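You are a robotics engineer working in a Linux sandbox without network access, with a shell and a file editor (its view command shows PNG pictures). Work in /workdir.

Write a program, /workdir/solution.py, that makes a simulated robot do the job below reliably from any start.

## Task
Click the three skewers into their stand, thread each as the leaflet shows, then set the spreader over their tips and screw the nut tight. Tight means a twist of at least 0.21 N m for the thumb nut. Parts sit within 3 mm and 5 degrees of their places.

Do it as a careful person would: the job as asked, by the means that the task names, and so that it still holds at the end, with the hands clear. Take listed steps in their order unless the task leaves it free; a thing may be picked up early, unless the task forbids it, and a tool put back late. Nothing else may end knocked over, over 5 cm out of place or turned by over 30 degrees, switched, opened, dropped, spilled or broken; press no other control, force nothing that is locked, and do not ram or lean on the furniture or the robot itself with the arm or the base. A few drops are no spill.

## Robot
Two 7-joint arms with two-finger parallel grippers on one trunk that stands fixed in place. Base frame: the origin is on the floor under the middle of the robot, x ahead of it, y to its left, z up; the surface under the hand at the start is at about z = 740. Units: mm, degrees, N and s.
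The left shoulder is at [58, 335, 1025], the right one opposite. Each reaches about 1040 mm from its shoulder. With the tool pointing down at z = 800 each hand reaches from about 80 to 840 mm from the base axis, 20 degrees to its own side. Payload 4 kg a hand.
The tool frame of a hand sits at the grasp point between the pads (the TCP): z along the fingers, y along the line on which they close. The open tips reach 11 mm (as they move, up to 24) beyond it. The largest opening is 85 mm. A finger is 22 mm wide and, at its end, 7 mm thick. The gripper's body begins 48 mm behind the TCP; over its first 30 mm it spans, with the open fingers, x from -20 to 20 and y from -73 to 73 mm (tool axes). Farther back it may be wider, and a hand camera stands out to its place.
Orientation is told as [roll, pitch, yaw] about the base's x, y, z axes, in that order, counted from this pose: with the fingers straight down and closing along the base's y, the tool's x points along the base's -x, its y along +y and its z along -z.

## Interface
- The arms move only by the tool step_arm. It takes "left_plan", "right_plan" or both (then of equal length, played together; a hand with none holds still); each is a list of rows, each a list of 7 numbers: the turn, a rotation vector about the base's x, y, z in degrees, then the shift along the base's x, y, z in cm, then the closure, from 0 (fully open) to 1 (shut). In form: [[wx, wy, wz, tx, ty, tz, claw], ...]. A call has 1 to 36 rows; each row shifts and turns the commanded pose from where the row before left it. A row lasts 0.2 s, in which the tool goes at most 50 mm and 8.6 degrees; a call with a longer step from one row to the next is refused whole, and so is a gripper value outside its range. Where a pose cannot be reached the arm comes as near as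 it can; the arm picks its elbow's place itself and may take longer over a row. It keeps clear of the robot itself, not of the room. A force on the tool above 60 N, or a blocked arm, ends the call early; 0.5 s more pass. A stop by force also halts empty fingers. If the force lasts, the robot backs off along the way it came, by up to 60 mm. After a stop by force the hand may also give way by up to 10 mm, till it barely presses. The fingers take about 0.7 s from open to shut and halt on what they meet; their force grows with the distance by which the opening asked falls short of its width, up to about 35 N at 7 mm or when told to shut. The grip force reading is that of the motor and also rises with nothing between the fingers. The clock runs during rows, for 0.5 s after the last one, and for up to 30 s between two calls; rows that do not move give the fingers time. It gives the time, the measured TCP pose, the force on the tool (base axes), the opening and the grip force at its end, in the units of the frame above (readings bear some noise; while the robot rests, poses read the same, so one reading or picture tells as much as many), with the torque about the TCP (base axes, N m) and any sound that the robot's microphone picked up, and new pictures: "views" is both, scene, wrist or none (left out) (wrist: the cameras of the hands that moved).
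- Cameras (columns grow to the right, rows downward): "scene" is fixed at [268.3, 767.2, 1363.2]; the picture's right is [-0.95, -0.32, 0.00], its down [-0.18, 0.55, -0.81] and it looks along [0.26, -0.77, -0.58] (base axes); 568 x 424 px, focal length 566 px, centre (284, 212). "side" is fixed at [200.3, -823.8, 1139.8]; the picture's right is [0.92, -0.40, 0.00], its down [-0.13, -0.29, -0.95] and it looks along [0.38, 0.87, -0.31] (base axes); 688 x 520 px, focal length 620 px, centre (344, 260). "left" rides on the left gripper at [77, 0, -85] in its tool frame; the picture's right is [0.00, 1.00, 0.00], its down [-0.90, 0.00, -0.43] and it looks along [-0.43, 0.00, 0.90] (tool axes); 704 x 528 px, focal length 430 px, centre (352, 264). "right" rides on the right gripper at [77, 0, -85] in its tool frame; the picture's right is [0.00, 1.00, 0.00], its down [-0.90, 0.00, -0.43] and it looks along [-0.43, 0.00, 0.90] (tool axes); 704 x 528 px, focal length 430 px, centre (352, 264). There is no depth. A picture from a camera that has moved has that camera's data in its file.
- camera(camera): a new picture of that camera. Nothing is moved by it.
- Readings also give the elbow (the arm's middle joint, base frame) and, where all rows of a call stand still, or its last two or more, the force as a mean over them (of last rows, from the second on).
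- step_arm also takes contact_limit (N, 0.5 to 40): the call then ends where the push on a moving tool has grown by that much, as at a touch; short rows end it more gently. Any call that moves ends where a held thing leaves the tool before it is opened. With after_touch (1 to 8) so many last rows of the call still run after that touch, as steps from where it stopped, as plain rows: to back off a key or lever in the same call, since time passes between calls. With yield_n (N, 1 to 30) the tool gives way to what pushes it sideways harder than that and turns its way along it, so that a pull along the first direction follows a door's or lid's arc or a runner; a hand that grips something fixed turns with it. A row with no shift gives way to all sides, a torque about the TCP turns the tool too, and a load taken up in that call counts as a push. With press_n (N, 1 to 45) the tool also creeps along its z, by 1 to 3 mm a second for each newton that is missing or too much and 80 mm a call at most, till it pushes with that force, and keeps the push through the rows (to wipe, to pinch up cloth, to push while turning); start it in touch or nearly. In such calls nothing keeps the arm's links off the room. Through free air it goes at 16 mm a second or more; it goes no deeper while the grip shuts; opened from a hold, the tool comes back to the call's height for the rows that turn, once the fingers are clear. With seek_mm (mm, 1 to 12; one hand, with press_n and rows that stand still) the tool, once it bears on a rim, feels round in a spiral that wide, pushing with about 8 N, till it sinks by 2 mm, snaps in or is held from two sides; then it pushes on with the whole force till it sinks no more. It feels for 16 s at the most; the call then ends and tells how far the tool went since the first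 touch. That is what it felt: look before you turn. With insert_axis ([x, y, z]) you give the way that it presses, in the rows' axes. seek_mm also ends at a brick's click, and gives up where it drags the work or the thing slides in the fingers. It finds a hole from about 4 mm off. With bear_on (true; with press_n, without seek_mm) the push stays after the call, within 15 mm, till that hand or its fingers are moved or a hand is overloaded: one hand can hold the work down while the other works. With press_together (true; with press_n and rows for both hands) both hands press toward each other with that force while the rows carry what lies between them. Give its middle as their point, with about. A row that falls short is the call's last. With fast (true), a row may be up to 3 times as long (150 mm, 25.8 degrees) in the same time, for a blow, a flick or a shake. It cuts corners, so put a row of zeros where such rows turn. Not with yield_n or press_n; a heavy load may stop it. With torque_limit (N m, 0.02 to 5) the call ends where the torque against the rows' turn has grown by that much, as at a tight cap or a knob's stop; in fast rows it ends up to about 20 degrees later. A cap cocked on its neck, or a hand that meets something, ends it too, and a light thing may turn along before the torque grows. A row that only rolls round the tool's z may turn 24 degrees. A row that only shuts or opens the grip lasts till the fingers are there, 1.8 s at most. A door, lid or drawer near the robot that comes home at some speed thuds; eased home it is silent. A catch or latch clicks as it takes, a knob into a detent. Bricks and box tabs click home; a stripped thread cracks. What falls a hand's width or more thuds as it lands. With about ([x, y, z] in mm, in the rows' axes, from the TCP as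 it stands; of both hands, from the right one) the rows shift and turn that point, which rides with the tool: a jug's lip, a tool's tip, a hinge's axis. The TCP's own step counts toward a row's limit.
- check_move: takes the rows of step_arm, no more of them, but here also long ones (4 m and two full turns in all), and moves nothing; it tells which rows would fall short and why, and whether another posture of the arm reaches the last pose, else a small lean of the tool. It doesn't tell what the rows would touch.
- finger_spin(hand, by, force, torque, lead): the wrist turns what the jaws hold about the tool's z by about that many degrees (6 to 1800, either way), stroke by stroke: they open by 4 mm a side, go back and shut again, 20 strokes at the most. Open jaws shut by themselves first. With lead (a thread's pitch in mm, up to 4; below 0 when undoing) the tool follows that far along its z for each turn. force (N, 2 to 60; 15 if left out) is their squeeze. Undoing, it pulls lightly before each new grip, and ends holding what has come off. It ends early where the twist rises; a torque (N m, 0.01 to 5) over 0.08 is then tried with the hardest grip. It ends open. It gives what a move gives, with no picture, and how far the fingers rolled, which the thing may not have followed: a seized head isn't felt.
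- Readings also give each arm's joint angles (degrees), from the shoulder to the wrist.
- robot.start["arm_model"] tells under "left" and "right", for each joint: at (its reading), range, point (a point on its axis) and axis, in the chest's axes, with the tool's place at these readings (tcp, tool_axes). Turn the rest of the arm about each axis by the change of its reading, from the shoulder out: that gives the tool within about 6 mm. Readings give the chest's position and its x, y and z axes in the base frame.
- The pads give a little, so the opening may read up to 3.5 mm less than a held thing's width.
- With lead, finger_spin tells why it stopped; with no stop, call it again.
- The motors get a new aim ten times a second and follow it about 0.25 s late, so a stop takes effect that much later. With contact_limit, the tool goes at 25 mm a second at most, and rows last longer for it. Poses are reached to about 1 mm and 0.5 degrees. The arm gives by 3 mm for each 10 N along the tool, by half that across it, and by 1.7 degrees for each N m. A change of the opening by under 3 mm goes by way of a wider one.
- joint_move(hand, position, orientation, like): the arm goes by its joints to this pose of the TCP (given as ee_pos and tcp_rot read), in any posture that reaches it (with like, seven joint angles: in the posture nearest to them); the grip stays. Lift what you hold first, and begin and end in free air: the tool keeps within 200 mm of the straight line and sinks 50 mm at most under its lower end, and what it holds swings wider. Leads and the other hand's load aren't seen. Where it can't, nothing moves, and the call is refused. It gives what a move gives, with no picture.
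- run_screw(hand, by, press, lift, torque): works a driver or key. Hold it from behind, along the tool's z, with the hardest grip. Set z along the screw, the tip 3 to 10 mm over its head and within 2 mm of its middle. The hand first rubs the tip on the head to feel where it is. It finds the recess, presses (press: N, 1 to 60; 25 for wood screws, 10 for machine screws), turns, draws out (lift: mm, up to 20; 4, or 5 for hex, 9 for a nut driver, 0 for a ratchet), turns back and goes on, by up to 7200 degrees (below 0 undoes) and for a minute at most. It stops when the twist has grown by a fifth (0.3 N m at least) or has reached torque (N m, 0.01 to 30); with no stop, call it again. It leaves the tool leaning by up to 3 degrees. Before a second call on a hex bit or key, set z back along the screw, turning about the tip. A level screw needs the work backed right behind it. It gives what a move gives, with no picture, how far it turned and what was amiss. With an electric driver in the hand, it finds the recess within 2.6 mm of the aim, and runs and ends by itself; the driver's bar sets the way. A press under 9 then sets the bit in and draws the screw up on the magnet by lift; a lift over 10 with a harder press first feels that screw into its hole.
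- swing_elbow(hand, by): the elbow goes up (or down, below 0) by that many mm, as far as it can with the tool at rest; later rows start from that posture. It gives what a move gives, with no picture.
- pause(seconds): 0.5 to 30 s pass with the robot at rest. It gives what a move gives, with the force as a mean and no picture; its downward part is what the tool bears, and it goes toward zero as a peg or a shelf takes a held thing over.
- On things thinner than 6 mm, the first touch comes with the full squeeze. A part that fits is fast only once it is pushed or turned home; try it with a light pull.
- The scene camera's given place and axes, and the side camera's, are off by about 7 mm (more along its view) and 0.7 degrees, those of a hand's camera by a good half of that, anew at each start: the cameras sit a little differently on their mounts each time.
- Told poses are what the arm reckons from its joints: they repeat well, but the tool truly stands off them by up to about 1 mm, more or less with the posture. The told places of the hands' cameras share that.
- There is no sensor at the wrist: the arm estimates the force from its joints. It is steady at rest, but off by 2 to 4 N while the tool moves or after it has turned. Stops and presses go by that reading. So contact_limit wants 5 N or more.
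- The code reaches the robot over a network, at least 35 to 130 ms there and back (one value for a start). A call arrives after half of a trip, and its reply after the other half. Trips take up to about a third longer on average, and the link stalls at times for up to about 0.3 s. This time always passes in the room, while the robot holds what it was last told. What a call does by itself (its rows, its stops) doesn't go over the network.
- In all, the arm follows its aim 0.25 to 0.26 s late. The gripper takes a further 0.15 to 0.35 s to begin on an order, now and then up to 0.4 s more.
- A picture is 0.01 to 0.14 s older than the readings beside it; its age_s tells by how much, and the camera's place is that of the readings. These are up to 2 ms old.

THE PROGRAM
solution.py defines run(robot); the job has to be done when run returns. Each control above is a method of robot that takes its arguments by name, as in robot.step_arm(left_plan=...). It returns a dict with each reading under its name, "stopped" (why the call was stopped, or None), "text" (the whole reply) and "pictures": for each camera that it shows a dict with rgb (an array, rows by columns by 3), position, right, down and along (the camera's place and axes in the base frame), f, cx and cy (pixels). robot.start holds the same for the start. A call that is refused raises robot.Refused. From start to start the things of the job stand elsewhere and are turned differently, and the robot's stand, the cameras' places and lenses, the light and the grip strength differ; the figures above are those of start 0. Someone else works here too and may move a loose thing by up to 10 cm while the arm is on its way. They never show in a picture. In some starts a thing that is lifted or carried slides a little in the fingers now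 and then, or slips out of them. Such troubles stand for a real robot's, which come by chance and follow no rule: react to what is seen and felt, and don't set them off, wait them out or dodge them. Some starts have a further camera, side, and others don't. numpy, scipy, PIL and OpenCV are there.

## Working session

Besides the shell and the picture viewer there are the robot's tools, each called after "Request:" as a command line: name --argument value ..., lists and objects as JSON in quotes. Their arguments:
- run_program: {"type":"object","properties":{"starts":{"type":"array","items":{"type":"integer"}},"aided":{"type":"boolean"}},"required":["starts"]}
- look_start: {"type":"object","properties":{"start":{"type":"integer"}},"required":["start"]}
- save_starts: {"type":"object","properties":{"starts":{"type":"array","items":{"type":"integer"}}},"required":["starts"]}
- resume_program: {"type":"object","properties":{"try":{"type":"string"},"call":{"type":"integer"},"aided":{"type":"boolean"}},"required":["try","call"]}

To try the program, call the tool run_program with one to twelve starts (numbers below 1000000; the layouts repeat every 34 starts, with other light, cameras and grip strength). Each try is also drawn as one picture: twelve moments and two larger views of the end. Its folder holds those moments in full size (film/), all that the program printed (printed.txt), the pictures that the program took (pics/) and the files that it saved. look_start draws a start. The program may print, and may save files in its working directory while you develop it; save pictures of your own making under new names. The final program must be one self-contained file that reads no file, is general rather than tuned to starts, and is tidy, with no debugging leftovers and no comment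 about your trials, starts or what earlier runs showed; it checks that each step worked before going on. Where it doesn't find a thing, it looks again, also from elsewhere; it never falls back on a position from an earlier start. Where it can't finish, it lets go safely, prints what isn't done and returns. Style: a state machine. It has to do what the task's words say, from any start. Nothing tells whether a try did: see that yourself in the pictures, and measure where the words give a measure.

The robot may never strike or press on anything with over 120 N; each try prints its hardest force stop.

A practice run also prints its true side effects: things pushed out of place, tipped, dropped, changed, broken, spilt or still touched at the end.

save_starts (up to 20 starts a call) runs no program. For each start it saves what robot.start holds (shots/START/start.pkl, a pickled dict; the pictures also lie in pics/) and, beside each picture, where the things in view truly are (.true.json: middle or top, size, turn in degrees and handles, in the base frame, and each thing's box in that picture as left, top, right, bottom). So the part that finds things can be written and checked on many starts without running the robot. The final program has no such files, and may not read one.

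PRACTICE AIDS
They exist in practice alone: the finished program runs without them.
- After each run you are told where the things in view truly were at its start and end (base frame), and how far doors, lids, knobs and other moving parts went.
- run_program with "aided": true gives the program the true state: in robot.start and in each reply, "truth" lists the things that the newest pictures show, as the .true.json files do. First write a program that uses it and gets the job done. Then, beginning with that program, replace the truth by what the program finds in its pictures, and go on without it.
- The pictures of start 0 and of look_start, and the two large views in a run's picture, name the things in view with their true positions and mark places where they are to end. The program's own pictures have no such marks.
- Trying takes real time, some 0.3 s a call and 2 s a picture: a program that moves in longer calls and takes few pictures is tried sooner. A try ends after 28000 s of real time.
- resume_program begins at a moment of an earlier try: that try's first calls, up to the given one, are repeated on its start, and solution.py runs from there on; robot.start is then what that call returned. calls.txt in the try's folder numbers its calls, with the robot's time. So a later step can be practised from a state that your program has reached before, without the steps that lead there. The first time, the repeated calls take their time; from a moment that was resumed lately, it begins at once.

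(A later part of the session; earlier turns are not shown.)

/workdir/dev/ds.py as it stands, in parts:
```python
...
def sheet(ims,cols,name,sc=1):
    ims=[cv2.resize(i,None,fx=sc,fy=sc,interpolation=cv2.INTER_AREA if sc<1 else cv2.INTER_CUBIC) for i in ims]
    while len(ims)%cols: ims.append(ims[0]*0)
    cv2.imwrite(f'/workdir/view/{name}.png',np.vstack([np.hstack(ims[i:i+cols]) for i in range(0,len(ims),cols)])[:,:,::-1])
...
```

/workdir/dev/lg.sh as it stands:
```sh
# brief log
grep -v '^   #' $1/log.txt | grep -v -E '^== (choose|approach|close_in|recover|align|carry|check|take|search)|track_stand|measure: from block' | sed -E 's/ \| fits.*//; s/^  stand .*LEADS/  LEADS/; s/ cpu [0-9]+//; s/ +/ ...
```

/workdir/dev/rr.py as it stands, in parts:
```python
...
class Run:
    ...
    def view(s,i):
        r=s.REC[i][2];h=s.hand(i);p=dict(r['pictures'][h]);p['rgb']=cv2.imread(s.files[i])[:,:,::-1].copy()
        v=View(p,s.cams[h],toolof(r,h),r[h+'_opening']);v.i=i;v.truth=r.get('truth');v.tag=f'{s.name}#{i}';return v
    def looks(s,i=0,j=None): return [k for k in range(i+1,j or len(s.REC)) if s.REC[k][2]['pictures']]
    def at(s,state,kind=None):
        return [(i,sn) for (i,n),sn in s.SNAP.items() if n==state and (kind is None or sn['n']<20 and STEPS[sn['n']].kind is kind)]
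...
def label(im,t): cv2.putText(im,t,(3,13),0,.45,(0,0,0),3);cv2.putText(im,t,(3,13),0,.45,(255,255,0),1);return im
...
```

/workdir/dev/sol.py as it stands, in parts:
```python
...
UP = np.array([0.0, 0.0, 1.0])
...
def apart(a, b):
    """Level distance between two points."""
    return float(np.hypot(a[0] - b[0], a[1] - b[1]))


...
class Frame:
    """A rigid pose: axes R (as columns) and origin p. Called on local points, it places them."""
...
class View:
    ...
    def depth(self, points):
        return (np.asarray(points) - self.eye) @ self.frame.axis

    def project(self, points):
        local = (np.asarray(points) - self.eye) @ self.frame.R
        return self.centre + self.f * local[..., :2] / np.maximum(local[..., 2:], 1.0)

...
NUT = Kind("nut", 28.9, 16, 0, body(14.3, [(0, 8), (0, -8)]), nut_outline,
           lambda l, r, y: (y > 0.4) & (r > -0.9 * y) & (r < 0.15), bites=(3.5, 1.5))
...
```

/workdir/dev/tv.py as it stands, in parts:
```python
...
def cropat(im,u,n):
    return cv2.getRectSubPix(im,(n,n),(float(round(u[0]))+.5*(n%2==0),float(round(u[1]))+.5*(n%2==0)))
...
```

Request:
run_program --starts '[272,273,276,289,290,292,294,300,302,304]' --aided true

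```text
start 272: the program ran to its end; ended at 1135 s after 437 calls; force stops 0; side effects: none; picture: runs/013_start272/film.png
truly, at the start (base frame, mm): skewer stand middle [581.0, 50.0, 817.0], turned -90.0 degrees; sausage round middle [362.0, 175.0, 750.0], turned 7.0 degrees; sausage round middle [429.0, -69.0, 750.0], turned -59.0 degrees; sausage round middle [504.0, 235.0, 756.0], turned -27.0 degrees; green pepper square middle [443.0, 122.0, 745.0], turned -179.0 degrees; green pepper square middle [621.0, 192.0, 751.0], turned 79.0 degrees; green pepper square middle [400.0, 285.0, 745.0], turned 18.0 degrees; curled shrimp middle [313.0, -33.0, 747.0], turned -19.0 degrees; curled shrimp middle [613.0, -137.0, 753.0], turned -61.0 degrees; curled shrimp middle [427.0, 52.0, 747.0], turned 80.0 degrees; red onion square middle [817.0, -274.0, 746.0], turned 115.0 degrees; red onion square middle [487.0, -213.0, 746.0], turned 22.0 degrees; red onion square middle [511.0, -69.0, 752.0], turned 30.0 degrees; cherry tomato middle [715.0, -137.0, 758.0], turned 69.0 degrees; cherry tomato middle [397.0, -134.0, 752.0], turned 64.0 degrees; cherry tomato middle [699.0, -71.0, 758.0], turned -81.0 degrees
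truly, at the end (base frame, mm): skewer stand middle [581.0, 50.0, 817.0], turned -90.0 degrees; sausage round middle [555.0, 96.0, 778.0], turned 0.0 degrees; sausage round middle [554.0, 6.0, 778.0], turned -82.0 degrees; sausage round middle [633.0, 51.0, 778.0], turned 3.0 degrees; green pepper square middle [633.0, 50.0, 794.0], turned -90.0 degrees; green pepper square middle [554.0, 96.0, 794.0], turned 31.0 degrees; green pepper square middle [555.0, 4.0, 794.0], turned -32.0 degrees; curled shrimp middle [552.0, 4.0, 806.0], turned 144.0 degrees; curled shrimp middle [635.0, 51.0, 806.0], turned -88.0 degrees; curled shrimp middle [555.0, 100.0, 806.0], turned 27.0 degrees; red onion square middle [555.0, 95.0, 817.0], turned -151.0 degrees; red onion square middle [555.0, 6.0, 818.0], turned 62.0 degrees; red onion square middle [633.0, 51.0, 818.0], turned 90.0 degrees; cherry tomato middle [555.0, 95.0, 836.0], turned 143.0 degrees; cherry tomato middle [555.0, 6.0, 836.0], turned 78.0 degrees; cherry tomato middle [632.0, 50.0, 836.0], turned -110.0 degrees
Setback: the shrimp left the fingers.
Setback: the shrimp left the fingers.
Setback: the tomato left the fingers.
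The skewers are threaded, the spreader is on and the nut is tight.

start 273: the program ran to its end; ended at 916 s after 393 calls; force stops 0; side effects: none; picture: runs/013_start273/film.png
truly, at the start (base frame, mm): skewer stand middle [631.0, 50.0, 817.0], turned -90.0 degrees; sausage round middle [613.0, 185.0, 756.0], turned -173.0 degrees; sausage round middle [589.0, 277.0, 755.0], turned 119.0 degrees; sausage round middle [467.0, 209.0, 750.0], turned 177.0 degrees; green pepper square middle [454.0, 75.0, 745.0], turned 99.0 degrees; green pepper square middle [487.0, 325.0, 745.0], turned -70.0 degrees; green pepper square middle [677.0, 184.0, 751.0], turned -81.0 degrees; curled shrimp middle [582.0, -219.0, 747.0], turned 29.0 degrees; curled shrimp middle [649.0, -235.0, 747.0], turned 66.0 degrees; curled shrimp middle [554.0, -97.0, 753.0], turned -92.0 degrees; red onion square middle [792.0, -269.0, 746.0], turned -35.0 degrees; red onion square middle [505.0, -277.0, 746.0], turned -107.0 degrees; red onion square middle [464.0, -145.0, 746.0], turned 166.0 degrees; cherry tomato middle [720.0, -208.0, 752.0], turned -177.0 degrees; cherry tomato middle [455.0, 5.0, 752.0], turned 143.0 degrees; cherry tomato middle [630.0, -70.0, 758.0], turned 52.0 degrees
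truly, at the end (base frame, mm): skewer stand middle [633.0, 49.0, 817.0], turned -89.0 degrees; sausage round middle [685.0, 51.0, 778.0], turned -171.0 degrees; sausage round middle [608.0, 4.0, 778.0], turned 119.0 degrees; sausage round middle [606.0, 94.0, 778.0], turned -51.0 degrees; green pepper square middle [657.0, 59.0, 764.0], turned 77.0 degrees; green pepper square middle [606.0, 93.0, 794.0], turned -150.0 degrees; green pepper square middle [686.0, 51.0, 794.0], turned -89.0 degrees; curled shrimp middle [582.0, -219.0, 747.0], turned 29.0 degrees; curled shrimp middle [649.0, -235.0, 747.0], turned 66.0 degrees; curled shrimp middle [554.0, -97.0, 753.0], turned -92.0 degrees; red onion square middle [792.0, -269.0, 746.0], turned -35.0 degrees; red onion square middle [505.0, -277.0, 746.0], turned -107.0 degrees; red onion square middle [464.0, -145.0, 746.0], turned 166.0 degrees; cherry tomato middle [720.0, -208.0, 752.0], turned -177.0 degrees; cherry tomato middle [455.0, 5.0, 752.0], turned 143.0 degrees; cherry tomato middle [630.0, -70.0, 758.0], turned 52.0 degrees
Setback: the sausage left the fingers.
Setback: the pepper left the fingers.
Not done: pepper (1), shrimp (3), onion (3), tomato (3), spreader (1), nut (1)

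start 276: the program ran to its end; ended at 2023 s after 675 calls; force stops 0; side effects: none; picture: runs/013_start276/film.png
truly, at the start (base frame, mm): skewer stand middle [631.0, 100.0, 817.0], turned -90.0 degrees; sausage round middle [428.0, 169.0, 750.0], turned -98.0 degrees; sausage round middle [609.0, 221.0, 756.0], turned 37.0 degrees; sausage round middle [532.0, 333.0, 754.0], turned 76.0 degrees; green pepper square middle [628.0, 315.0, 751.0], turned -112.0 degrees; green pepper square middle [685.0, 328.0, 749.0], turned 73.0 degrees; green pepper square middle [455.0, 311.0, 745.0], turned 160.0 degrees; curled shrimp middle [708.0, -62.0, 753.0], turned 22.0 degrees; curled shrimp middle [622.0, -207.0, 747.0], turned -96.0 degrees; curled shrimp middle [487.0, -123.0, 747.0], turned -82.0 degrees; red onion square middle [674.0, 225.0, 752.0], turned 152.0 degrees; red onion square middle [484.0, 50.0, 746.0], turned 63.0 degrees; red onion square middle [457.0, -27.0, 746.0], turned -147.0 degrees; cherry tomato middle [417.0, 70.0, 752.0], turned 54.0 degrees; cherry tomato middle [554.0, -96.0, 758.0], turned 125.0 degrees; cherry tomato middle [741.0, -173.0, 752.0], turned 38.0 degrees
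truly, at the end (base frame, mm): skewer stand middle [631.0, 100.0, 817.0], turned -90.0 degrees; sausage round middle [682.0, 99.0, 778.0], turned -147.0 degrees; sausage round middle [604.0, 55.0, 778.0], turned 66.0 degrees; sausage round middle [605.0, 144.0, 778.0], turned -11.0 degrees; green pepper square middle [683.0, 100.0, 794.0], turned -90.0 degrees; green pepper square middle [605.0, 56.0, 794.0], turned 57.0 degrees; green pepper square middle [604.0, 145.0, 794.0], turned 119.0 degrees; curled shrimp middle [605.0, 147.0, 806.0], turned 25.0 degrees; curled shrimp middle [608.0, 56.0, 806.0], turned -73.0 degrees; curled shrimp middle [685.0, 100.0, 806.0], turned -87.0 degrees; red onion square middle [683.0, 100.0, 818.0], turned -179.0 degrees; red onion square middle [605.0, 145.0, 818.0], turned 27.0 degrees; red onion square middle [605.0, 55.0, 818.0], turned 62.0 degrees; cherry tomato middle [605.0, 144.0, 836.0], turned 54.0 degrees; cherry tomato middle [682.0, 100.0, 836.0], turned -175.0 degrees; cherry tomato middle [604.0, 55.0, 836.0], turned 69.0 degrees
Setback: the sausage left the fingers.
Setback: the pepper is not where it was seen.
Setback: the onion left the fingers.
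Setback: the nut left the fingers.
Setback: the nut did not come to rest on the stud.
Setback: the nut does not get tight.
DEV CAP
Not done: nut (1)

start 289: the program ran to its end; ended at 1520 s after 654 calls; force stops 0; side effects: none; picture: runs/013_start289/film.png
truly, at the start (base frame, mm): skewer stand middle [584.0, 53.0, 817.0], turned -91.0 degrees; sausage round middle [366.0, 74.0, 750.0], turned -128.0 degrees; sausage round middle [598.0, 234.0, 756.0], turned -66.0 degrees; sausage round middle [449.0, 66.0, 750.0], turned 18.0 degrees; green pepper square middle [514.0, 282.0, 749.0], turned -85.0 degrees; green pepper square middle [402.0, 330.0, 745.0], turned 11.0 degrees; green pepper square middle [561.0, 176.0, 751.0], turned -76.0 degrees; curled shrimp middle [753.0, -226.0, 747.0], turned 117.0 degrees; curled shrimp middle [364.0, -6.0, 747.0], turned -163.0 degrees; curled shrimp middle [435.0, -75.0, 747.0], turned 65.0 degrees; red onion square middle [715.0, -75.0, 752.0], turned 106.0 degrees; red onion square middle [847.0, -229.0, 746.0], turned -58.0 degrees; red onion square middle [698.0, -156.0, 752.0], turned 166.0 degrees; cherry tomato middle [650.0, -89.0, 758.0], turned 43.0 degrees; cherry tomato middle [487.0, -253.0, 752.0], turned -20.0 degrees; cherry tomato middle [690.0, -215.0, 752.0], turned -169.0 degrees
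truly, at the end (base frame, mm): skewer stand middle [584.0, 52.0, 817.0], turned -92.0 degrees; sausage round middle [557.0, 7.0, 778.0], turned -101.0 degrees; sausage round middle [635.0, 50.0, 778.0], turned -87.0 degrees; sausage round middle [559.0, 97.0, 778.0], turned -11.0 degrees; green pepper square middle [557.0, 7.0, 794.0], turned -123.0 degrees; green pepper square middle [635.0, 51.0, 794.0], turned -1.0 degrees; green pepper square middle [558.0, 98.0, 794.0], turned -65.0 degrees; curled shrimp middle [558.0, 99.0, 806.0], turned 69.0 degrees; curled shrimp middle [638.0, 49.0, 806.0], turned -91.0 degrees; curled shrimp middle [554.0, 6.0, 806.0], turned 148.0 degrees; red onion square middle [560.0, 97.0, 818.0], turned -154.0 degrees; red onion square middle [556.0, 7.0, 818.0], turned -32.0 degrees; red onion square middle [635.0, 50.0, 818.0], turned 87.0 degrees; cherry tomato middle [636.0, 50.0, 836.0], turned 15.0 degrees; cherry tomato middle [557.0, 7.0, 836.0], turned -21.0 degrees; cherry tomato middle [559.0, 97.0, 836.0], turned -110.0 degrees
Setback: the skewer left the fingers.
Setback: the shrimp left the fingers.
Setback: the nut left the fingers.
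Setback: the nut did not come to rest on the stud.
Setback: the nut did not come to rest on the stud.
Setback: the nut did not come to rest on the stud.
Setback: the nut does not get tight.
Not done: nut (1)

start 290: the program ran to its end; ended at 1181 s after 443 calls; force stops 0; side effects: none; picture: runs/013_start290/film.png
truly, at the start (base frame, mm): skewer stand middle [581.0, 50.0, 817.0], turned -90.0 degrees; sausage round middle [418.0, 296.0, 750.0], turned 47.0 degrees; sausage round middle [341.0, -54.0, 750.0], turned -139.0 degrees; sausage round middle [420.0, 36.0, 750.0], turned 82.0 degrees; green pepper square middle [368.0, 156.0, 745.0], turned 155.0 degrees; green pepper square middle [627.0, 246.0, 751.0], turned -90.0 degrees; green pepper square middle [627.0, 184.0, 751.0], turned -81.0 degrees; curled shrimp middle [441.0, 107.0, 747.0], turned -145.0 degrees; curled shrimp middle [620.0, -280.0, 747.0], turned -128.0 degrees; curled shrimp middle [409.0, -64.0, 747.0], turned -109.0 degrees; red onion square middle [679.0, -209.0, 746.0], turned -45.0 degrees; red onion square middle [623.0, -72.0, 752.0], turned 125.0 degrees; red onion square middle [613.0, -205.0, 746.0], turned -44.0 degrees; cherry tomato middle [504.0, -210.0, 754.0], turned 40.0 degrees; cherry tomato middle [548.0, -75.0, 758.0], turned -2.0 degrees; cherry tomato middle [726.0, -267.0, 752.0], turned 103.0 degrees
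truly, at the end (base frame, mm): skewer stand middle [579.0, 50.0, 817.0], turned -90.0 degrees; sausage round middle [551.0, 94.0, 778.0], turned 52.0 degrees; sausage round middle [631.0, 50.0, 778.0], turned -81.0 degrees; sausage round middle [554.0, 5.0, 778.0], turned 165.0 degrees; green pepper square middle [553.0, 5.0, 794.0], turned 63.0 degrees; green pepper square middle [631.0, 50.0, 794.0], turned -90.0 degrees; green pepper square middle [552.0, 94.0, 794.0], turned -151.0 degrees; curled shrimp middle [633.0, 49.0, 806.0], turned -89.0 degrees; curled shrimp middle [552.0, 2.0, 806.0], turned 167.0 degrees; curled shrimp middle [552.0, 97.0, 806.0], turned 33.0 degrees; red onion square middle [553.0, 95.0, 818.0], turned 28.0 degrees; red onion square middle [631.0, 49.0, 818.0], turned -178.0 degrees; red onion square middle [552.0, 4.0, 818.0], turned 63.0 degrees; cherry tomato middle [553.0, 5.0, 836.0], turned 46.0 degrees; cherry tomato middle [553.0, 94.0, 836.0], turned 28.0 degrees; cherry tomato middle [630.0, 51.0, 836.0], turned 87.0 degrees
Setback: the sausage left the fingers.
Setback: the pepper left the fingers.
Setback: the onion left the fingers.
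The skewers are threaded, the spreader is on and the nut is tight.

start 292: the program ran to its end; ended at 1232 s after 538 calls; force stops 0; side effects: none; picture: runs/013_start292/film.png
truly, at the start (base frame, mm): skewer stand middle [581.0, 0.0, 817.0], turned -90.0 degrees; sausage round middle [398.0, 143.0, 750.0], turned 81.0 degrees; sausage round middle [398.0, -53.0, 750.0], turned -167.0 degrees; sausage round middle [502.0, 119.0, 756.0], turned 114.0 degrees; green pepper square middle [566.0, 190.0, 751.0], turned -150.0 degrees; green pepper square middle [627.0, 196.0, 751.0], turned -90.0 degrees; green pepper square middle [483.0, 198.0, 751.0], turned 160.0 degrees; curled shrimp middle [423.0, -291.0, 747.0], turned -30.0 degrees; curled shrimp middle [753.0, -199.0, 753.0], turned 0.0 degrees; curled shrimp middle [541.0, -258.0, 747.0], turned 152.0 degrees; red onion square middle [447.0, 32.0, 746.0], turned 28.0 degrees; red onion square middle [716.0, -305.0, 746.0], turned -179.0 degrees; red onion square middle [469.0, -223.0, 751.0], turned 61.0 degrees; cherry tomato middle [582.0, -175.0, 758.0], turned 7.0 degrees; cherry tomato middle [671.0, -132.0, 758.0], turned -125.0 degrees; cherry tomato middle [760.0, -128.0, 758.0], turned -79.0 degrees
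truly, at the end (base frame, mm): skewer stand middle [581.0, 1.0, 817.0], turned -90.0 degrees; sausage round middle [555.0, -44.0, 778.0], turned -35.0 degrees; sausage round middle [632.0, 1.0, 778.0], turned -145.0 degrees; sausage round middle [554.0, 46.0, 779.0], turned 101.0 degrees; green pepper square middle [633.0, 1.0, 794.0], turned -90.0 degrees; green pepper square middle [554.0, 45.0, 794.0], turned -151.0 degrees; green pepper square middle [555.0, -46.0, 794.0], turned 62.0 degrees; curled shrimp middle [634.0, 0.0, 806.0], turned -88.0 degrees; curled shrimp middle [557.0, -44.0, 806.0], turned -71.0 degrees; curled shrimp middle [552.0, 48.0, 806.0], turned 38.0 degrees; red onion square middle [554.0, 44.0, 818.0], turned 30.0 degrees; red onion square middle [632.0, 1.0, 818.0], turned -177.0 degrees; red onion square middle [555.0, -45.0, 818.0], turned 151.0 degrees; cherry tomato middle [555.0, -45.0, 836.0], turned -81.0 degrees; cherry tomato middle [632.0, 0.0, 836.0], turned -144.0 degrees; cherry tomato middle [554.0, 45.0, 836.0], turned -63.0 degrees
Setback: the tomato left the fingers.
Setback: the spreader left the fingers.
Not done: spreader (1), nut (1)

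start 294: the program ran to its end; ended at 1310 s after 556 calls; force stops 0; side effects: none; picture: runs/013_start294/film.png
truly, at the start (base frame, mm): skewer stand middle [631.0, 50.0, 817.0], turned -90.0 degrees; sausage round middle [736.0, 179.0, 756.0], turned -162.0 degrees; sausage round middle [408.0, 261.0, 750.0], turned 156.0 degrees; sausage round middle [544.0, 204.0, 756.0], turned 20.0 degrees; green pepper square middle [612.0, 214.0, 751.0], turned -10.0 degrees; green pepper square middle [729.0, 234.0, 751.0], turned 2.0 degrees; green pepper square middle [793.0, -82.0, 751.0], turned 175.0 degrees; curled shrimp middle [544.0, -151.0, 753.0], turned 173.0 degrees; curled shrimp middle [595.0, -232.0, 747.0], turned 47.0 degrees; curled shrimp middle [403.0, -64.0, 747.0], turned -136.0 degrees; red onion square middle [615.0, -146.0, 752.0], turned -99.0 degrees; red onion square middle [717.0, -67.0, 752.0], turned 67.0 degrees; red onion square middle [538.0, -63.0, 752.0], turned -3.0 degrees; cherry tomato middle [466.0, -230.0, 752.0], turned -149.0 degrees; cherry tomato middle [676.0, -252.0, 752.0], turned -154.0 degrees; cherry tomato middle [749.0, -268.0, 752.0], turned -34.0 degrees
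truly, at the end (base frame, mm): skewer stand middle [631.0, 50.0, 817.0], turned -90.0 degrees; sausage round middle [683.0, 50.0, 778.0], turned -122.0 degrees; sausage round middle [605.0, 5.0, 778.0], turned 180.0 degrees; sausage round middle [605.0, 95.0, 778.0], turned 2.0 degrees; green pepper square middle [605.0, 95.0, 794.0], turned -59.0 degrees; green pepper square middle [683.0, 50.0, 794.0], turned 0.0 degrees; green pepper square middle [605.0, 4.0, 794.0], turned -118.0 degrees; curled shrimp middle [605.0, 97.0, 806.0], turned 30.0 degrees; curled shrimp middle [605.0, 2.0, 806.0], turned 149.0 degrees; curled shrimp middle [684.0, 49.0, 806.0], turned -88.0 degrees; red onion square middle [605.0, 6.0, 818.0], turned -30.0 degrees; red onion square middle [606.0, 95.0, 818.0], turned 27.0 degrees; red onion square middle [683.0, 50.0, 818.0], turned 89.0 degrees; cherry tomato middle [606.0, 4.0, 836.0], turned -151.0 degrees; cherry tomato middle [605.0, 94.0, 836.0], turned -109.0 degrees; cherry tomato middle [682.0, 50.0, 836.0], turned -48.0 degrees
Setback: the skewer left the fingers.
Setback: the spreader left the fingers.
Not done: spreader (1), nut (1)

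start 300: the program ran to its end; ended at 1061 s after 403 calls; force stops 0; side effects: none; picture: runs/013_start300/film.png
truly, at the start (base frame, mm): skewer stand middle [545.0, 2.0, 817.0], turned -1.0 degrees; sausage round middle [402.0, 2.0, 750.0], turned 173.0 degrees; sausage round middle [626.0, 150.0, 756.0], turned -53.0 degrees; sausage round middle [531.0, 212.0, 756.0], turned -61.0 degrees; green pepper square middle [417.0, -59.0, 745.0], turned -133.0 degrees; green pepper square middle [337.0, 244.0, 745.0], turned 149.0 degrees; green pepper square middle [408.0, 134.0, 745.0], turned 69.0 degrees; curled shrimp middle [495.0, -267.0, 747.0], turned -92.0 degrees; curled shrimp middle [562.0, -190.0, 753.0], turned 112.0 degrees; curled shrimp middle [417.0, -145.0, 747.0], turned 157.0 degrees; red onion square middle [567.0, -132.0, 752.0], turned -55.0 degrees; red onion square middle [505.0, -165.0, 752.0], turned -10.0 degrees; red onion square middle [564.0, -311.0, 746.0], turned -138.0 degrees; cherry tomato middle [524.0, 150.0, 758.0], turned 21.0 degrees; cherry tomato middle [731.0, -310.0, 752.0], turned -36.0 degrees; cherry tomato middle [647.0, -286.0, 752.0], turned 75.0 degrees
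truly, at the end (base frame, mm): skewer stand middle [545.0, 2.0, 817.0], turned -1.0 degrees; sausage round middle [499.0, -23.0, 778.0], turned -134.0 degrees; sausage round middle [546.0, 54.0, 778.0], turned -52.0 degrees; sausage round middle [590.0, -24.0, 778.0], turned -72.0 degrees; green pepper square middle [590.0, -24.0, 794.0], turned 152.0 degrees; green pepper square middle [546.0, 55.0, 794.0], turned -8.0 degrees; green pepper square middle [500.0, -23.0, 794.0], turned 119.0 degrees; curled shrimp middle [591.0, -27.0, 806.0], turned -120.0 degrees; curled shrimp middle [497.0, -23.0, 806.0], turned 118.0 degrees; curled shrimp middle [548.0, 58.0, 806.0], turned -7.0 degrees; red onion square middle [499.0, -23.0, 818.0], turned -61.0 degrees; red onion square middle [546.0, 54.0, 817.0], turned 90.0 degrees; red onion square middle [590.0, -25.0, 818.0], turned 149.0 degrees; cherry tomato middle [500.0, -24.0, 836.0], turned -24.0 degrees; cherry tomato middle [545.0, 54.0, 836.0], turned 7.0 degrees; cherry tomato middle [589.0, -25.0, 836.0], turned 75.0 degrees
Setback: the pepper left the fingers.
Setback: the nut left the fingers.
The skewers are threaded, the spreader is on and the nut is tight.

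start 302: the program ran to its end; ended at 891 s after 370 calls; force stops 0; side effects: none; picture: runs/013_start302/film.png
truly, at the start (base frame, mm): skewer stand middle [631.0, 0.0, 817.0], turned -90.0 degrees; sausage round middle [521.0, 217.0, 755.0], turned -23.0 degrees; sausage round middle [507.0, 152.0, 750.0], turned -62.0 degrees; sausage round middle [587.0, 221.0, 756.0], turned -150.0 degrees; green pepper square middle [551.0, -120.0, 751.0], turned -63.0 degrees; green pepper square middle [677.0, 196.0, 751.0], turned -90.0 degrees; green pepper square middle [677.0, 134.0, 751.0], turned -81.0 degrees; curled shrimp middle [392.0, -81.0, 747.0], turned 79.0 degrees; curled shrimp middle [442.0, 28.0, 747.0], turned -100.0 degrees; curled shrimp middle [593.0, -177.0, 753.0], turned 168.0 degrees; red onion square middle [567.0, -297.0, 746.0], turned -127.0 degrees; red onion square middle [794.0, -185.0, 752.0], turned 161.0 degrees; red onion square middle [718.0, -201.0, 752.0], turned 86.0 degrees; cherry tomato middle [502.0, 22.0, 752.0], turned 84.0 degrees; cherry tomato middle [814.0, -275.0, 752.0], turned 70.0 degrees; cherry tomato middle [534.0, -220.0, 758.0], turned 36.0 degrees
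truly, at the end (base frame, mm): skewer stand middle [631.0, 0.0, 817.0], turned -90.0 degrees; sausage round middle [580.0, -3.0, 765.0], turned 1.0 degrees; sausage round middle [682.0, 0.0, 778.0], turned -110.0 degrees; sausage round middle [605.0, 45.0, 778.0], turned 132.0 degrees; green pepper square middle [551.0, -120.0, 751.0], turned -63.0 degrees; green pepper square middle [677.0, 196.0, 751.0], turned -90.0 degrees; green pepper square middle [677.0, 134.0, 751.0], turned -81.0 degrees; curled shrimp middle [392.0, -81.0, 747.0], turned 79.0 degrees; curled shrimp middle [442.0, 28.0, 747.0], turned -100.0 degrees; curled shrimp middle [593.0, -177.0, 753.0], turned 168.0 degrees; red onion square middle [567.0, -297.0, 746.0], turned -127.0 degrees; red onion square middle [794.0, -185.0, 752.0], turned 161.0 degrees; red onion square middle [718.0, -201.0, 752.0], turned 86.0 degrees; cherry tomato middle [502.0, 22.0, 752.0], turned 84.0 degrees; cherry tomato middle [814.0, -275.0, 752.0], turned 70.0 degrees; cherry tomato middle [534.0, -220.0, 758.0], turned 36.0 degrees
Setback: the sausage left the fingers.
Setback: the sausage left the fingers.
Not done: sausage (1), pepper (3), shrimp (3), onion (3), tomato (3), spreader (1), nut (1)

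start 304: the program ran to its end; ended at 1244 s after 460 calls; force stops 0; side effects: none; picture: runs/013_start304/film.png
truly, at the start (base frame, mm): skewer stand middle [585.0, 96.0, 817.0], turned -90.0 degrees; sausage round middle [506.0, 322.0, 755.0], turned 113.0 degrees; sausage round middle [385.0, 306.0, 750.0], turned -11.0 degrees; sausage round middle [386.0, 122.0, 750.0], turned -104.0 degrees; green pepper square middle [521.0, 238.0, 751.0], turned 172.0 degrees; green pepper square middle [612.0, 295.0, 751.0], turned -87.0 degrees; green pepper square middle [615.0, 233.0, 751.0], turned -78.0 degrees; curled shrimp middle [507.0, -215.0, 747.0], turned -177.0 degrees; curled shrimp middle [370.0, -97.0, 747.0], turned -129.0 degrees; curled shrimp middle [447.0, 49.0, 747.0], turned -81.0 degrees; red onion square middle [425.0, 178.0, 746.0], turned 83.0 degrees; red onion square middle [366.0, -16.0, 746.0], turned -2.0 degrees; red onion square middle [564.0, -95.0, 752.0], turned -169.0 degrees; cherry tomato middle [507.0, -40.0, 758.0], turned 31.0 degrees; cherry tomato middle [648.0, -196.0, 752.0], turned -101.0 degrees; cherry tomato middle [669.0, -146.0, 754.0], turned 0.0 degrees
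truly, at the end (base frame, mm): skewer stand middle [555.0, 99.0, 817.0], turned -90.0 degrees; sausage round middle [529.0, 53.0, 778.0], turned 62.0 degrees; sausage round middle [528.0, 144.0, 778.0], turned -7.0 degrees; sausage round middle [606.0, 98.0, 778.0], turned -102.0 degrees; green pepper square middle [528.0, 52.0, 794.0], turned 149.0 degrees; green pepper square middle [529.0, 143.0, 794.0], turned -151.0 degrees; green pepper square middle [607.0, 100.0, 794.0], turned -98.0 degrees; curled shrimp middle [528.0, 57.0, 806.0], turned 56.0 degrees; curled shrimp middle [609.0, 98.0, 806.0], turned -88.0 degrees; curled shrimp middle [529.0, 147.0, 806.0], turned 30.0 degrees; red onion square middle [529.0, 53.0, 817.0], turned 61.0 degrees; red onion square middle [607.0, 98.0, 818.0], turned 0.0 degrees; red onion square middle [528.0, 144.0, 818.0], turned -151.0 degrees; cherry tomato middle [607.0, 99.0, 836.0], turned 76.0 degrees; cherry tomato middle [529.0, 143.0, 836.0], turned -56.0 degrees; cherry tomato middle [529.0, 53.0, 836.0], turned 144.0 degrees
Setback: the skewer left the fingers.
Setback: the pepper left the fingers.
Setback: the shrimp left the fingers.
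Setback: the spreader left the fingers.
The skewers are threaded, the spreader is on and the nut is tight.
```

```bash
cd /workdir && for s in 276 289; do echo "#### $s"; sh dev/lg.sh runs/013_start$s | awk '/set_spreader/{f=1} f' | grep -v '== tighten' | head -48; done
```

```text
#### 276
== set_spreader [18 spreader]
 placing cost 0.02 [626.5 99.8 898.8] yaw -179.6 lean 20.0 to 0
== inspect [18 spreader]
 find_seated: from [630.1 99.9 875.5] yaw 0.0 lean 0.0 TRUE -> [ -1. -3.1 136.2] yaw -0.2 lean 0.6
 grasp left cost 3.08 [ 606.6 -120. 774.3] yaw 180.0 lean 0.4 open 54.9 thing [ 606.5 -120. 754. ] yaw -1.6 lean 0.4 hold z 20.3 drag None
 measure: from nut [ 606.4 -120.5 753.8] yaw 1.2 lean 0.2 s0.93 TRUE -> [ 606.8 -120.3 754. ] yaw -0.7 lean 0.0
 grasp left cost 2.99 [ 606.8 -120.3 774.3] yaw -180.0 lean 0.0 open 54.9 thing [ 606.8 -120.3 754. ] yaw -0.7 lean 0.0 hold z 20.3 drag None
 INJECTED DROP 2 10
!! SETBACK the nut left the fingers
 LEADS
 grasp right cost 6.20 [ 597.4 -159.1 768.3] yaw 180.0 lean 0.3 open 54.9 thing [ 597.4 -159.2 748. ] yaw 0.2 lean 0.3 hold z 20.3 drag None
 measure: from nut [ 598.9 -158.6 747.9] yaw -0.8 lean 0.3 s0.69 TRUE -> [ 598.3 -159.5 745.1] yaw 3.3 lean 7.4 to -165
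 grasp left cost 4.63 [ 595.8 -160.2 765.3] yaw 45.3 lean 7.4 to 15 open 54.9 thing [ 598.3 -159.5 745.1] yaw 3.3 lean 7.4 to -165 hold z 20.3 drag None
 measure: from nut [ 596.9 -159. 747.7] yaw -0.1 lean 10.1 to 3 s0.73 TRUE -> [ 597.8 -159.4 746.2] yaw 4.7 lean 10.3 to 37
 grasp right cost 7.50 [ 600.6 -157.2 766.2] yaw -128.2 lean 10.3 to -143 open 54.9 thing [ 597.8 -159.4 746.2] yaw 4.7 lean 10.3 to 37 hold z 20.3 drag None
 measure: from nut [ 598.2 -156.8 752. ] yaw 0.9 lean 11.6 to -87 s0.70 TRUE -> [ 598.5 -159.8 745.5] yaw -12.1 lean 8.9 to -122
 grasp right cost 6.33 [ 596.8 -162.5 765.6] yaw -121.7 lean 8.9 to 58 open 54.9 thing [ 598.5 -159.8 745.5] yaw -12.1 lean 8.9 to -122 hold z 20.3 drag None
== set_down [19 nut]
 grasp left cost 0.33 [436.6 -1. 767.8] yaw 105.0 lean 0.1 open 54.9 thing [436.6 -1. 747.5] yaw -165.0 lean 0.1 hold z 20.3 drag None
 measure: from nut [437.7 -1.3 747.8] yaw -5.3 lean 9.9 to 150 s0.70 TRUE -> [436.5 -1. 745. ] yaw -12.3 lean 8.5 to 110
 grasp left cost 0.30 [435.5 1.8 765.1] yaw 110.3 lean 8.5 to -70 open 54.9 thing [436.5 -1. 745. ] yaw -12.3 lean 8.5 to 110 hold z 20.3 drag None
 placing cost 0.13 [629.7 99.6 911.3] yaw 105.0 lean 0.0
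 measure_held: from nut [629.8 99.9 918.4] yaw 105.4 lean 0.3 TRUE -> [630.5 97.2 921.2] yaw 103.6 lean 2.4
== set_down [19 nut]
 grasp left cost 0.13 [423.4 152.7 769.7] yaw 120.0 lean 0.3 open 54.9 thing [423.3 152.7 749.3] yaw 119.9 lean 0.3 hold z 20.3 drag None
 measure: from nut [422.8 155. 747.6] yaw -0.6 lean 9.5 to 157 s0.70 TRUE -> [421.7 155.1 745.1] yaw -8.0 lean 8.1 to 134
 grasp left cost 0.53 [419.7 157.2 765.2] yaw 119.6 lean 8.1 to -46 open 54.9 thing [421.7 155.1 745.1] yaw -8.0 lean 8.1 to 134 hold z 20.3 drag None
 placing cost 0.13 [630.7 101. 911.3] yaw 120.0 lean 0.0
 measure_held: from nut [631.4 101. 917.2] yaw 135.4 lean 0.1 TRUE -> [628.8 105.5 911.9] yaw 132.9 lean 11.4 to 115
== set_down [19 nut]
 grasp left cost 1.20 [423.1 152.6 767.7] yaw 150.0 lean 0.0 open 54.9 thing [423.1 152.6 747.4] yaw 134.9 lean 0.0 hold z 20.3 drag None
 measure: from nut [426.7 148.9 747.4] yaw -2.5 lean 8.8 to -169 s0.75 TRUE -> [426.5 148.5 745.8] yaw -1.2 lean 7.6 to 154
 grasp left cost 1.50 [424.1 149.7 765.9] yaw 153.7 lean 7.6 to -26 open 54.9 thing [426.5 148.5 745.8] yaw -1.2 lean 7.6 to 154 hold z 20.3 drag None
 placing cost 0.13 [630.5 100.8 911.3] yaw 150.0 lean 0.0
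 measure_held: from nut [630.9 100.4 917.5] yaw 150.4 lean 0.4 TRUE -> [630.6 100.6 917.5] yaw 150.3 lean 0.4
== start_nut [19 nut]
 placing cost 0.14 [630.5 100.1 911.3] yaw 150.2 lean 0.0
!! SETBACK the nut did not come to rest on the stud
 LEADS
== set_down [19 nut]
 grasp left cost 1.12 [435.1 0. 767.5] yaw -180.0 lean 0.2 open 54.9 thing [435. -0. 747.2] yaw -179.8 lean 0.2 hold z 20.3 drag None
 measure: from nut [436. -0.4 747.5] yaw 11.5 lean 9.7 to -150 s0.72 TRUE -> [436.1 -0.7 746.1] yaw 16.8 lean 8.9 to 180
 grasp left cost 1.28 [432.9 -0.7 766.2] yaw 180.0 lean 8.9 to -0 open 54.9 thing [436.1 -0.7 746.1] yaw 16.8 lean 8.9 to 180 hold z 20.3 drag None
 placing cost 0.13 [630.5 102.3 911.3] yaw -180.0 lean 0.0
 measure_held: from nut [630.1 102.4 918.1] yaw -179.7 lean 0.3 TRUE -> [631.1 102.5 918.1] yaw -179.7 lean 0.3
== start_nut [19 nut]
 placing cost 0.12 [629. 100. 911.3] yaw 180.0 lean 0.0
!! SETBACK the nut does not get tight
#### 289
== set_spreader [18 spreader]
 placing cost 0.01 [581.7 51.4 898.5] yaw 178.3 lean 10.0 to -2
== inspect [18 spreader]
 find_seated: from [582.9 51.5 875.5] yaw -1.9 lean 0.0 TRUE -> [ -0.5 -1.4 136. ] yaw -0.4 lean 0.2
 grasp right cost 1.38 [ 630.8 -225.8 768.3] yaw 180.0 lean 0.5 open 54.9 thing [ 631. -225.9 748. ] yaw -1.2 lean 0.5 hold z 20.3 drag None
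 LEADS
 grasp right cost 1.17 [ 630.5 -224.5 768.3] yaw -180.0 lean 0.6 open 54.9 thing [ 630.2 -224.5 748. ] yaw 0.0 lean 0.6 hold z 20.3 drag None
 LEADS
 grasp right cost 1.18 [ 629.9 -224.4 768.3] yaw 180.0 lean 0.3 open 54.9 thing [ 629.9 -224.5 748. ] yaw -0.1 lean 0.3 hold z 20.3 drag None
 measure: from nut [ 630.7 -224.8 748. ] yaw -2.4 lean 0.5 s0.92 TRUE -> [ 630.9 -224.7 748. ] yaw -1.5 lean 0.0
 grasp right cost 1.18 [ 630.9 -224.7 768.3] yaw 180.0 lean 0.0 open 54.9 thing [ 630.9 -224.7 748. ] yaw -1.5 lean 0.0 hold z 20.3 drag None
 INJECTED DROP 4 12
!! SETBACK the nut left the fingers
 LEADS
 grasp right cost 1.22 [ 649.9 -271.8 772.3] yaw -177.8 lean 13.1 to -134 open 54.9 thing [ 646.7 -275.1 752.6] yaw -16.0 lean 13.1 to 46 hold z 20.3 drag None
 measure: from nut [ 651.3 -272.1 748. ] yaw -3.8 lean 9.3 to 160 s0.74 TRUE -> [ 650.2 -271.5 744.4] yaw 0.7 lean 7.7 to -171
 grasp right cost 1.46 [ 647.5 -271.9 764.5] yaw -170.8 lean 7.7 to 9 open 54.9 thing [ 650.2 -271.5 744.4] yaw 0.7 lean 7.7 to -171 hold z 20.3 drag None
 placing cost 1.12 [583.2 48.1 911.3] yaw -166.9 lean 0.0
 measure_held: from nut [582.8 49. 918.2] yaw -166.9 lean 0.3 TRUE -> [583.6 49.2 918.2] yaw -167.0 lean 0.3
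== start_nut [19 nut]
 placing cost 1.16 [582.1 51.2 911.3] yaw -166.8 lean 0.0
!! SETBACK the nut did not come to rest on the stud
 LEADS
== set_down [19 nut]
 grasp right cost 2.17 [ 660.3 -263.7 768.4] yaw 150.0 lean 0.3 open 54.9 thing [ 660.2 -263.7 748.1] yaw 150.1 lean 0.3 hold z 20.3 drag None
 measure: from nut [ 659.6 -264.3 747.9] yaw 2.8 lean 0.2 s0.77 TRUE -> [ 661.8 -264.5 748. ] yaw 3.0 lean 0.0
 grasp right cost 2.18 [ 661.8 -264.5 768.3] yaw 150.0 lean 0.0 open 54.9 thing [ 661.8 -264.5 748. ] yaw 3.0 lean 0.0 hold z 20.3 drag None
 placing cost 1.17 [583.3 50.5 911.3] yaw 148.1 lean 0.0
 measure_held: from nut [583.2 50. 917.8] yaw -1.8 lean 0.4 TRUE -> [581.6 50.9 914.5] yaw -2.8 lean 6.1 to -34
== set_down [19 nut]
 grasp right cost 3.34 [ 661.2 -263. 767.3] yaw -150.0 lean 0.4 open 54.9 thing [ 661.3 -263. 747. ] yaw -0.3 lean 0.4 hold z 20.3 drag None
 measure: from nut [ 660.5 -262.2 748. ] yaw -1.0 lean 0.2 s0.71 TRUE -> [ 660.4 -263.7 744.6] yaw -6.4 lean 7.6 to -140
 grasp right cost 3.41 [ 658.3 -265.4 764.7] yaw -140.5 lean 7.6 to 40 open 54.9 thing [ 660.4 -263.7 744.6] yaw -6.4 lean 7.6 to -140 hold z 20.3 drag None
 placing cost 1.21 [583.1 52.1 911.3] yaw -136.9 lean 0.0
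 measure_held: from nut [582.9 51.6 917.3] yaw -136.9 lean 0.4 TRUE -> [583.6 52.3 917.3] yaw -136.8 lean 0.4
== start_nut [19 nut]
 placing cost 1.14 [582.4 50.1 911.3] yaw -137.0 lean 0.0
!! SETBACK the nut did not come to rest on the stud
 LEADS
 placing cost 1.17 [581.8 52. 911.3] yaw 178.0 lean 0.0
 measure_held: from nut [583.1 50.5 917.7] yaw 178.0 lean 0.4 TRUE -> [583.1 50.5 917.7] yaw 178.1 lean 0.4
== start_nut [19 nut]
 placing cost 1.17 [582. 51.8 911.3] yaw 178.0 lean 0.0
!! SETBACK the nut did not come to rest on the stud
 LEADS
== set_down [19 nut]
 grasp right cost 4.30 [ 660.2 -262.6 767.9] yaw 120.0 lean 0.2 open 54.9 thing [ 660.2 -262.5 747.6] yaw 150.4 lean 0.2 hold z 20.3 drag None
 measure: from nut [ 659.6 -263. 747.7] yaw 0.5 lean 9.3 to 83 s0.81 TRUE -> [ 660.6 -263.6 747.7] yaw 4.2 lean 9.3 to 87
```

```bash
cd /workdir/dev && cat > t56.py <<'E'
from rr import *
ims=[]
for s in (276,289,300):
    r=Run(s)
    A=r.at('close_in',NUT)
    for i,sn in (A[:2]+A[-1:]):
        t=[Frame(*p) for k,p,u in sn['loose'] if k=='nut'][0]
        for j in (r.looks(0,i+1)[-1],r.looks(i)[0]):
            v=r.view(j);n=int(50*v.f/v.depth(t.p))
            ims.append(label(cv2.resize(cropat(v.rgb,v.project(t.p),n),(230,230),interpolation=cv2.INTER_CUBIC),v.tag))
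sheet(ims,6,'a')
E
python t56.py
```

```text
(no output)
```

View /workdir/view/a.png

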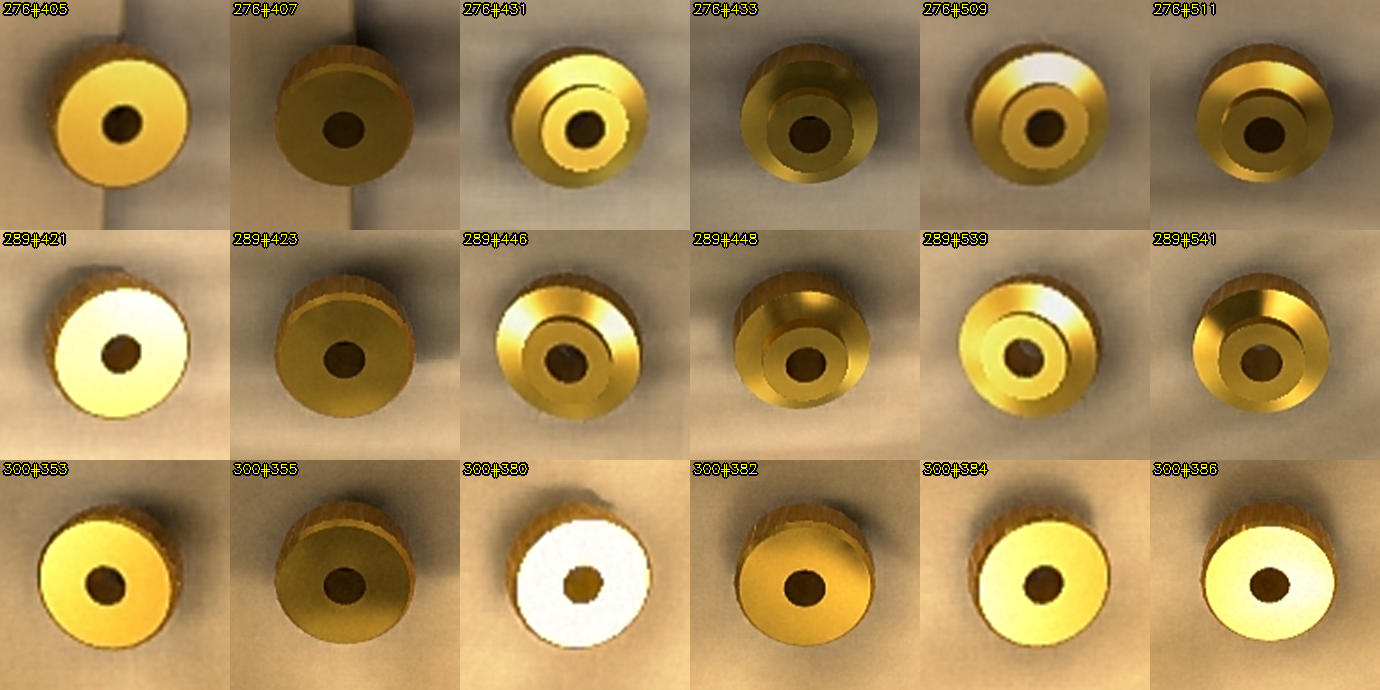

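```bash
cd /workdir && for s in 292 294 273 302; do echo "#### $s"; sh dev/lg.sh runs/013_start$s | tac | awk '{print} /SETBACK/{exit}' | tac | uniq -c | head -22; grep '^  stand' runs/013_start$s/log.txt | tail -3 | grep -o -E '(spreader|pepper|sausage)\[[^]]*\][0-9.]+' | tr '\n' ' '; done
cd dev; cat > t56.py <<'E'
from rr import *
ims=[]
for s in (292,294,273,302):
    r=Run(s)
    i,sn=r.at('search')[-3];st=Frame(*sn['stand'])
    V=sorted([r.view(j) for j in r.looks(i)],key=lambda v:apart(v.eye,st.p))
    for v in V[:2]+V[4:5]:
        n=int(300*v.f/v.depth(st.p))
        ims.append(label(cv2.resize(cropat(v.rgb,v.project(st.p+UP*40),n),(380,380),interpolation=cv2.INTER_CUBIC),v.tag))
sheet([ims[3*i+j] for j in range(3) for i in range(4)],4,'a')
E
python t56.py
```

```text
#### 292
      1 !! SETBACK the spreader left the fingers
     13  LEADS
      1 == give_up [18 spreader]
#### 294
      1 !! SETBACK the spreader left the fingers
      1  LEADS
      1  grasp left cost 1.10 [435. 66.1 770.6] yaw -171.9 lean 9.8 to 8 open 50 thing [436.3 66.3 747.6] yaw -6.9 lean 0.2 hold z 23.1 drag None
      2  LEADS
      1  grasp left cost 1.10 [434.4 66.7 770.5] yaw -172.1 lean 10.0 to 11 open 50 thing [435.9 67.1 747.5] yaw -7.1 lean 0.5 hold z 23.1 drag None
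      1  LEADS
      1  grasp left cost 1.11 [435.5 66.5 770.6] yaw -171.8 lean 9.9 to 8 open 50 thing [436.9 66.7 747.5] yaw -6.8 lean 0.1 hold z 23.1 drag None
      1  LEADS
      1  grasp left cost 1.11 [434.3 66.6 770.6] yaw -172.1 lean 9.9 to 7 open 50 thing [435.6 66.8 747.6] yaw -7.1 lean 0.1 hold z 23.1 drag None
      1  LEADS
      1  grasp left cost 1.11 [434.7 66.9 770.5] yaw -171.9 lean 10.2 to 9 open 50 thing [436.2 67.2 747.5] yaw -6.9 lean 0.3 hold z 23.1 drag None
      3  LEADS
      1  grasp left cost 1.10 [434.8 66.5 770.5] yaw -172.0 lean 9.9 to 11 open 50 thing [436.2 66.8 747.5] yaw -7.0 lean 0.5 hold z 23.1 drag None
      1  LEADS
      1  grasp left cost 1.11 [435.6 66.3 770.6] yaw -171.8 lean 10.0 to 8 open 50 thing [437. 66.5 747.5] yaw -6.8 lean 0.1 hold z 23.1 drag None
      2  LEADS
      1  grasp left cost 1.10 [434.2 66.5 770.5] yaw -172.1 lean 10.0 to 10 open 50 thing [435.7 66.9 747.5] yaw -7.1 lean 0.4 hold z 23.1 drag None
      1  LEADS
      1 == give_up [18 spreader]
sausage[659 547 758]0.58 spreader[435  66 747]0.72 #### 273
      1 !! SETBACK the pepper left the fingers
      1  LEADS
      1  grasp left cost 0.48 [674.6 183.7 770.8] yaw -173.7 lean 10.0 to 6 open 58 thing [675.9 183.8 750.9] yaw 6.3 lean 0.0 hold z 19.9 drag None
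      1  measure: from pepper [676.4 183.8 751. ] yaw 6.8 lean 0.1 s0.82 TRUE green pepper s[677.0, 184.0, 751.0]y-81.0t0 -> [676.5 184.2 751. ] yaw 9.1 lean 0.0
      1  grasp left cost 0.51 [675.2 184. 770.9] yaw -170.9 lean 10.0 to 9 open 58 thing [676.5 184.2 751. ] yaw 9.1 lean 0.0 hold z 19.9 drag None
      1  placing cost 0.44 [682.7 48.7 831.1] yaw -178.8 lean 10.0 to 1
      1  measure_held: from pepper [683.9 48.7 915.9] yaw 1.5 lean 0.2 TRUE green pepper s[684.0, 49.0, 917.0]y-89.0t1 -> [683.9 48.7 915.9] yaw 1.6 lean 0.2
      1 == thread [6 pepper]
      1  placing cost 0.43 [683. 49.7 831.1] yaw -178.9 lean 10.0 to 1
      1  find_seated: from [684.3 49.7 794. ] yaw -88.8 lean 0.0 TRUE sausage round[685.0, 51.0, 778.0]y-171.0t0 green pepper s[686.0, 51.0, 794.0]y-89.0t0 -> [53.3 0.8 55.3] yaw
      1  grasp left cost 0.28 [486. 324.3 763.9] yaw -159.5 lean 0.2 open 58 thing [486.1 324.3 744.9] yaw 20.5 lean 0.2 hold z 19.0 drag None
      1  measure: from pepper [486.4 324.6 744.9] yaw 20.1 lean 0.3 s0.80 TRUE green pepper s[487.0, 325.0, 745.0]y-70.0t0 -> [486.2 325.2 745. ] yaw 20.7 lean 0.0
      1  grasp left cost 0.24 [486.2 325.2 764. ] yaw -159.3 lean 0.0 open 58 thing [486.2 325.2 745. ] yaw 20.7 lean 0.0 hold z 19.0 drag None
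      1  placing cost 0.32 [605.3 93.1 831.5] yaw 121.2 lean 0.0
      1  measure_held: from pepper [605. 93. 915.6] yaw -59.1 lean 0.1 TRUE green pepper s[606.0, 93.0, 916.0]y-149.0t0 -> [605.2 92.8 915.6] yaw -58.0 lean 0.1
      1 == thread [7 pepper]
      1  placing cost 0.29 [605.2 93.7 831.5] yaw 120.1 lean 0.0
      1  find_seated: from [605.4 93.6 794. ] yaw 31.2 lean 0.0 TRUE sausage round[606.0, 94.0, 778.0]y-51.0t180 green pepper s[606.0, 93.0, 794.0]y-150.0t0 -> [-25.9 44.2 55. ] 
     13  LEADS
      1 == give_up [8 pepper]
pepper[660  54 753]0.59 spreader[754 215 753]0.98 pepper[660  54 753]0.59 spreader[755 214 753]0.95 sausage[675 547 758]0.58 pepper[660  54 753]0.59 spreader[755 214 753]0.95 sausage[675 547 758]0.58 #### 302
      1 !! SETBACK the sausage left the fingers
      1  LEADS
      1  grasp right cost 12.72 [565.7 -3.9 805.2] yaw -180.0 lean 20.0 to 0 open 0 thing [560.1 -3. 764.4] yaw 81.3 lean 89.7 to -88 hold z None drag [17.4 -2. 0. ]
      1  measure: from sausage [561.2 -3.4 764.6] yaw -84.0 lean 89.8 to 94 s0.88 TRUE sausage round[563.0, -4.0, 765.0]y-176.0t90 -> [561.9 -3. 765.8] yaw 103.5 lean 89.9 to 94
      1  grasp right cost 12.68 [567.5 -4.1 806.6] yaw -180.0 lean 20.0 to 0 open 0 thing [561.9 -3. 765.8] yaw 103.5 lean 89.9 to 94 hold z None drag [15.6 -2. 0. ]
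      1 == drag [5 sausage]
      1  LEADS
      1  grasp right cost 14.73 [569. -2. 804.9] yaw 150.0 lean 30.0 to -30 open 0 thing [564.5 -2.8 764.5] yaw 91.3 lean 89.9 to -87 hold z None drag [13. -2.2 0. ]
      1  measure: from sausage [565.1 -2.5 764.3] yaw -83.6 lean 89.7 to 93 s0.89 TRUE sausage round[567.0, -4.0, 765.0]y-177.0t90 -> [565.7 -2.3 765.5] yaw -83.6 lean 89.6 to 93
      1  grasp right cost 14.63 [570.1 -2. 806. ] yaw 150.0 lean 30.0 to -30 open 0 thing [565.7 -2.3 765.5] yaw -83.6 lean 89.6 to 93 hold z None drag [11.8 -2.7 0. ]
      1 == drag [5 sausage]
      2  LEADS
      1  grasp right cost 15.84 [568.2 -6.5 804.6] yaw -150.0 lean 30.0 to 30 open 0 thing [563.7 -3. 764.2] yaw -79.9 lean 89.5 to -88 hold z None drag [12.3 -2. 0. ]
      1  measure: from sausage [564. -3.8 764.8] yaw -24.4 lean 89.6 to 93 s0.88 TRUE sausage round[566.0, -4.0, 765.0]y-177.0t90 -> [564.6 -3.4 766.5] yaw 94.2 lean 89.9 to 93
      1  grasp right cost 15.72 [569.1 -6.7 806.8] yaw -150.0 lean 30.0 to 30 open 0 thing [564.6 -3.4 766.5] yaw 94.2 lean 89.9 to 93 hold z None drag [11.4 -1.6 0. ]
      1 == drag [5 sausage]
      1  LEADS
      1  grasp right cost 17.71 [575.3 -5.2 805.2] yaw -180.0 lean 20.0 to 0 open 0 thing [570.1 -2.4 764.4] yaw -89.7 lean 89.9 to -88 hold z None drag [ 7.4 -2.6 0. ]
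      1  measure: from sausage [570.6 -3.1 764.3] yaw 88.5 lean 89.4 to 93 s0.86 TRUE sausage round[572.0, -4.0, 765.0]y-178.0t90 -> [571.1 -2.8 765.6] yaw 89.1 lean 89.7 to 92
      1  grasp right cost 17.67 [576.2 -5.5 806.4] yaw -180.0 lean 20.0 to 0 open 0 thing [571.1 -2.8 765.6] yaw 89.1 lean 89.7 to 92 hold z None drag [ 6.4 -2.2 0. ]
      1 == drag [5 sausage]
      8  LEADS
spreader[753 166 753]0.98 pepper[674 197 750]0.95 pepper[ 550 -120  750]0.94 pepper[674 135 751]0.93 spreader[754 165 753]0.97 pepper[675 196 750]0.93 pepper[675 135 750]0.91 pepper[ 548 -118  750]0.88 spreader[754 165 753]0.97 pepper[675 196 750]0.93 pepper[675 135 750]0.91 pepper[ 548 -118  750]0.88 
```

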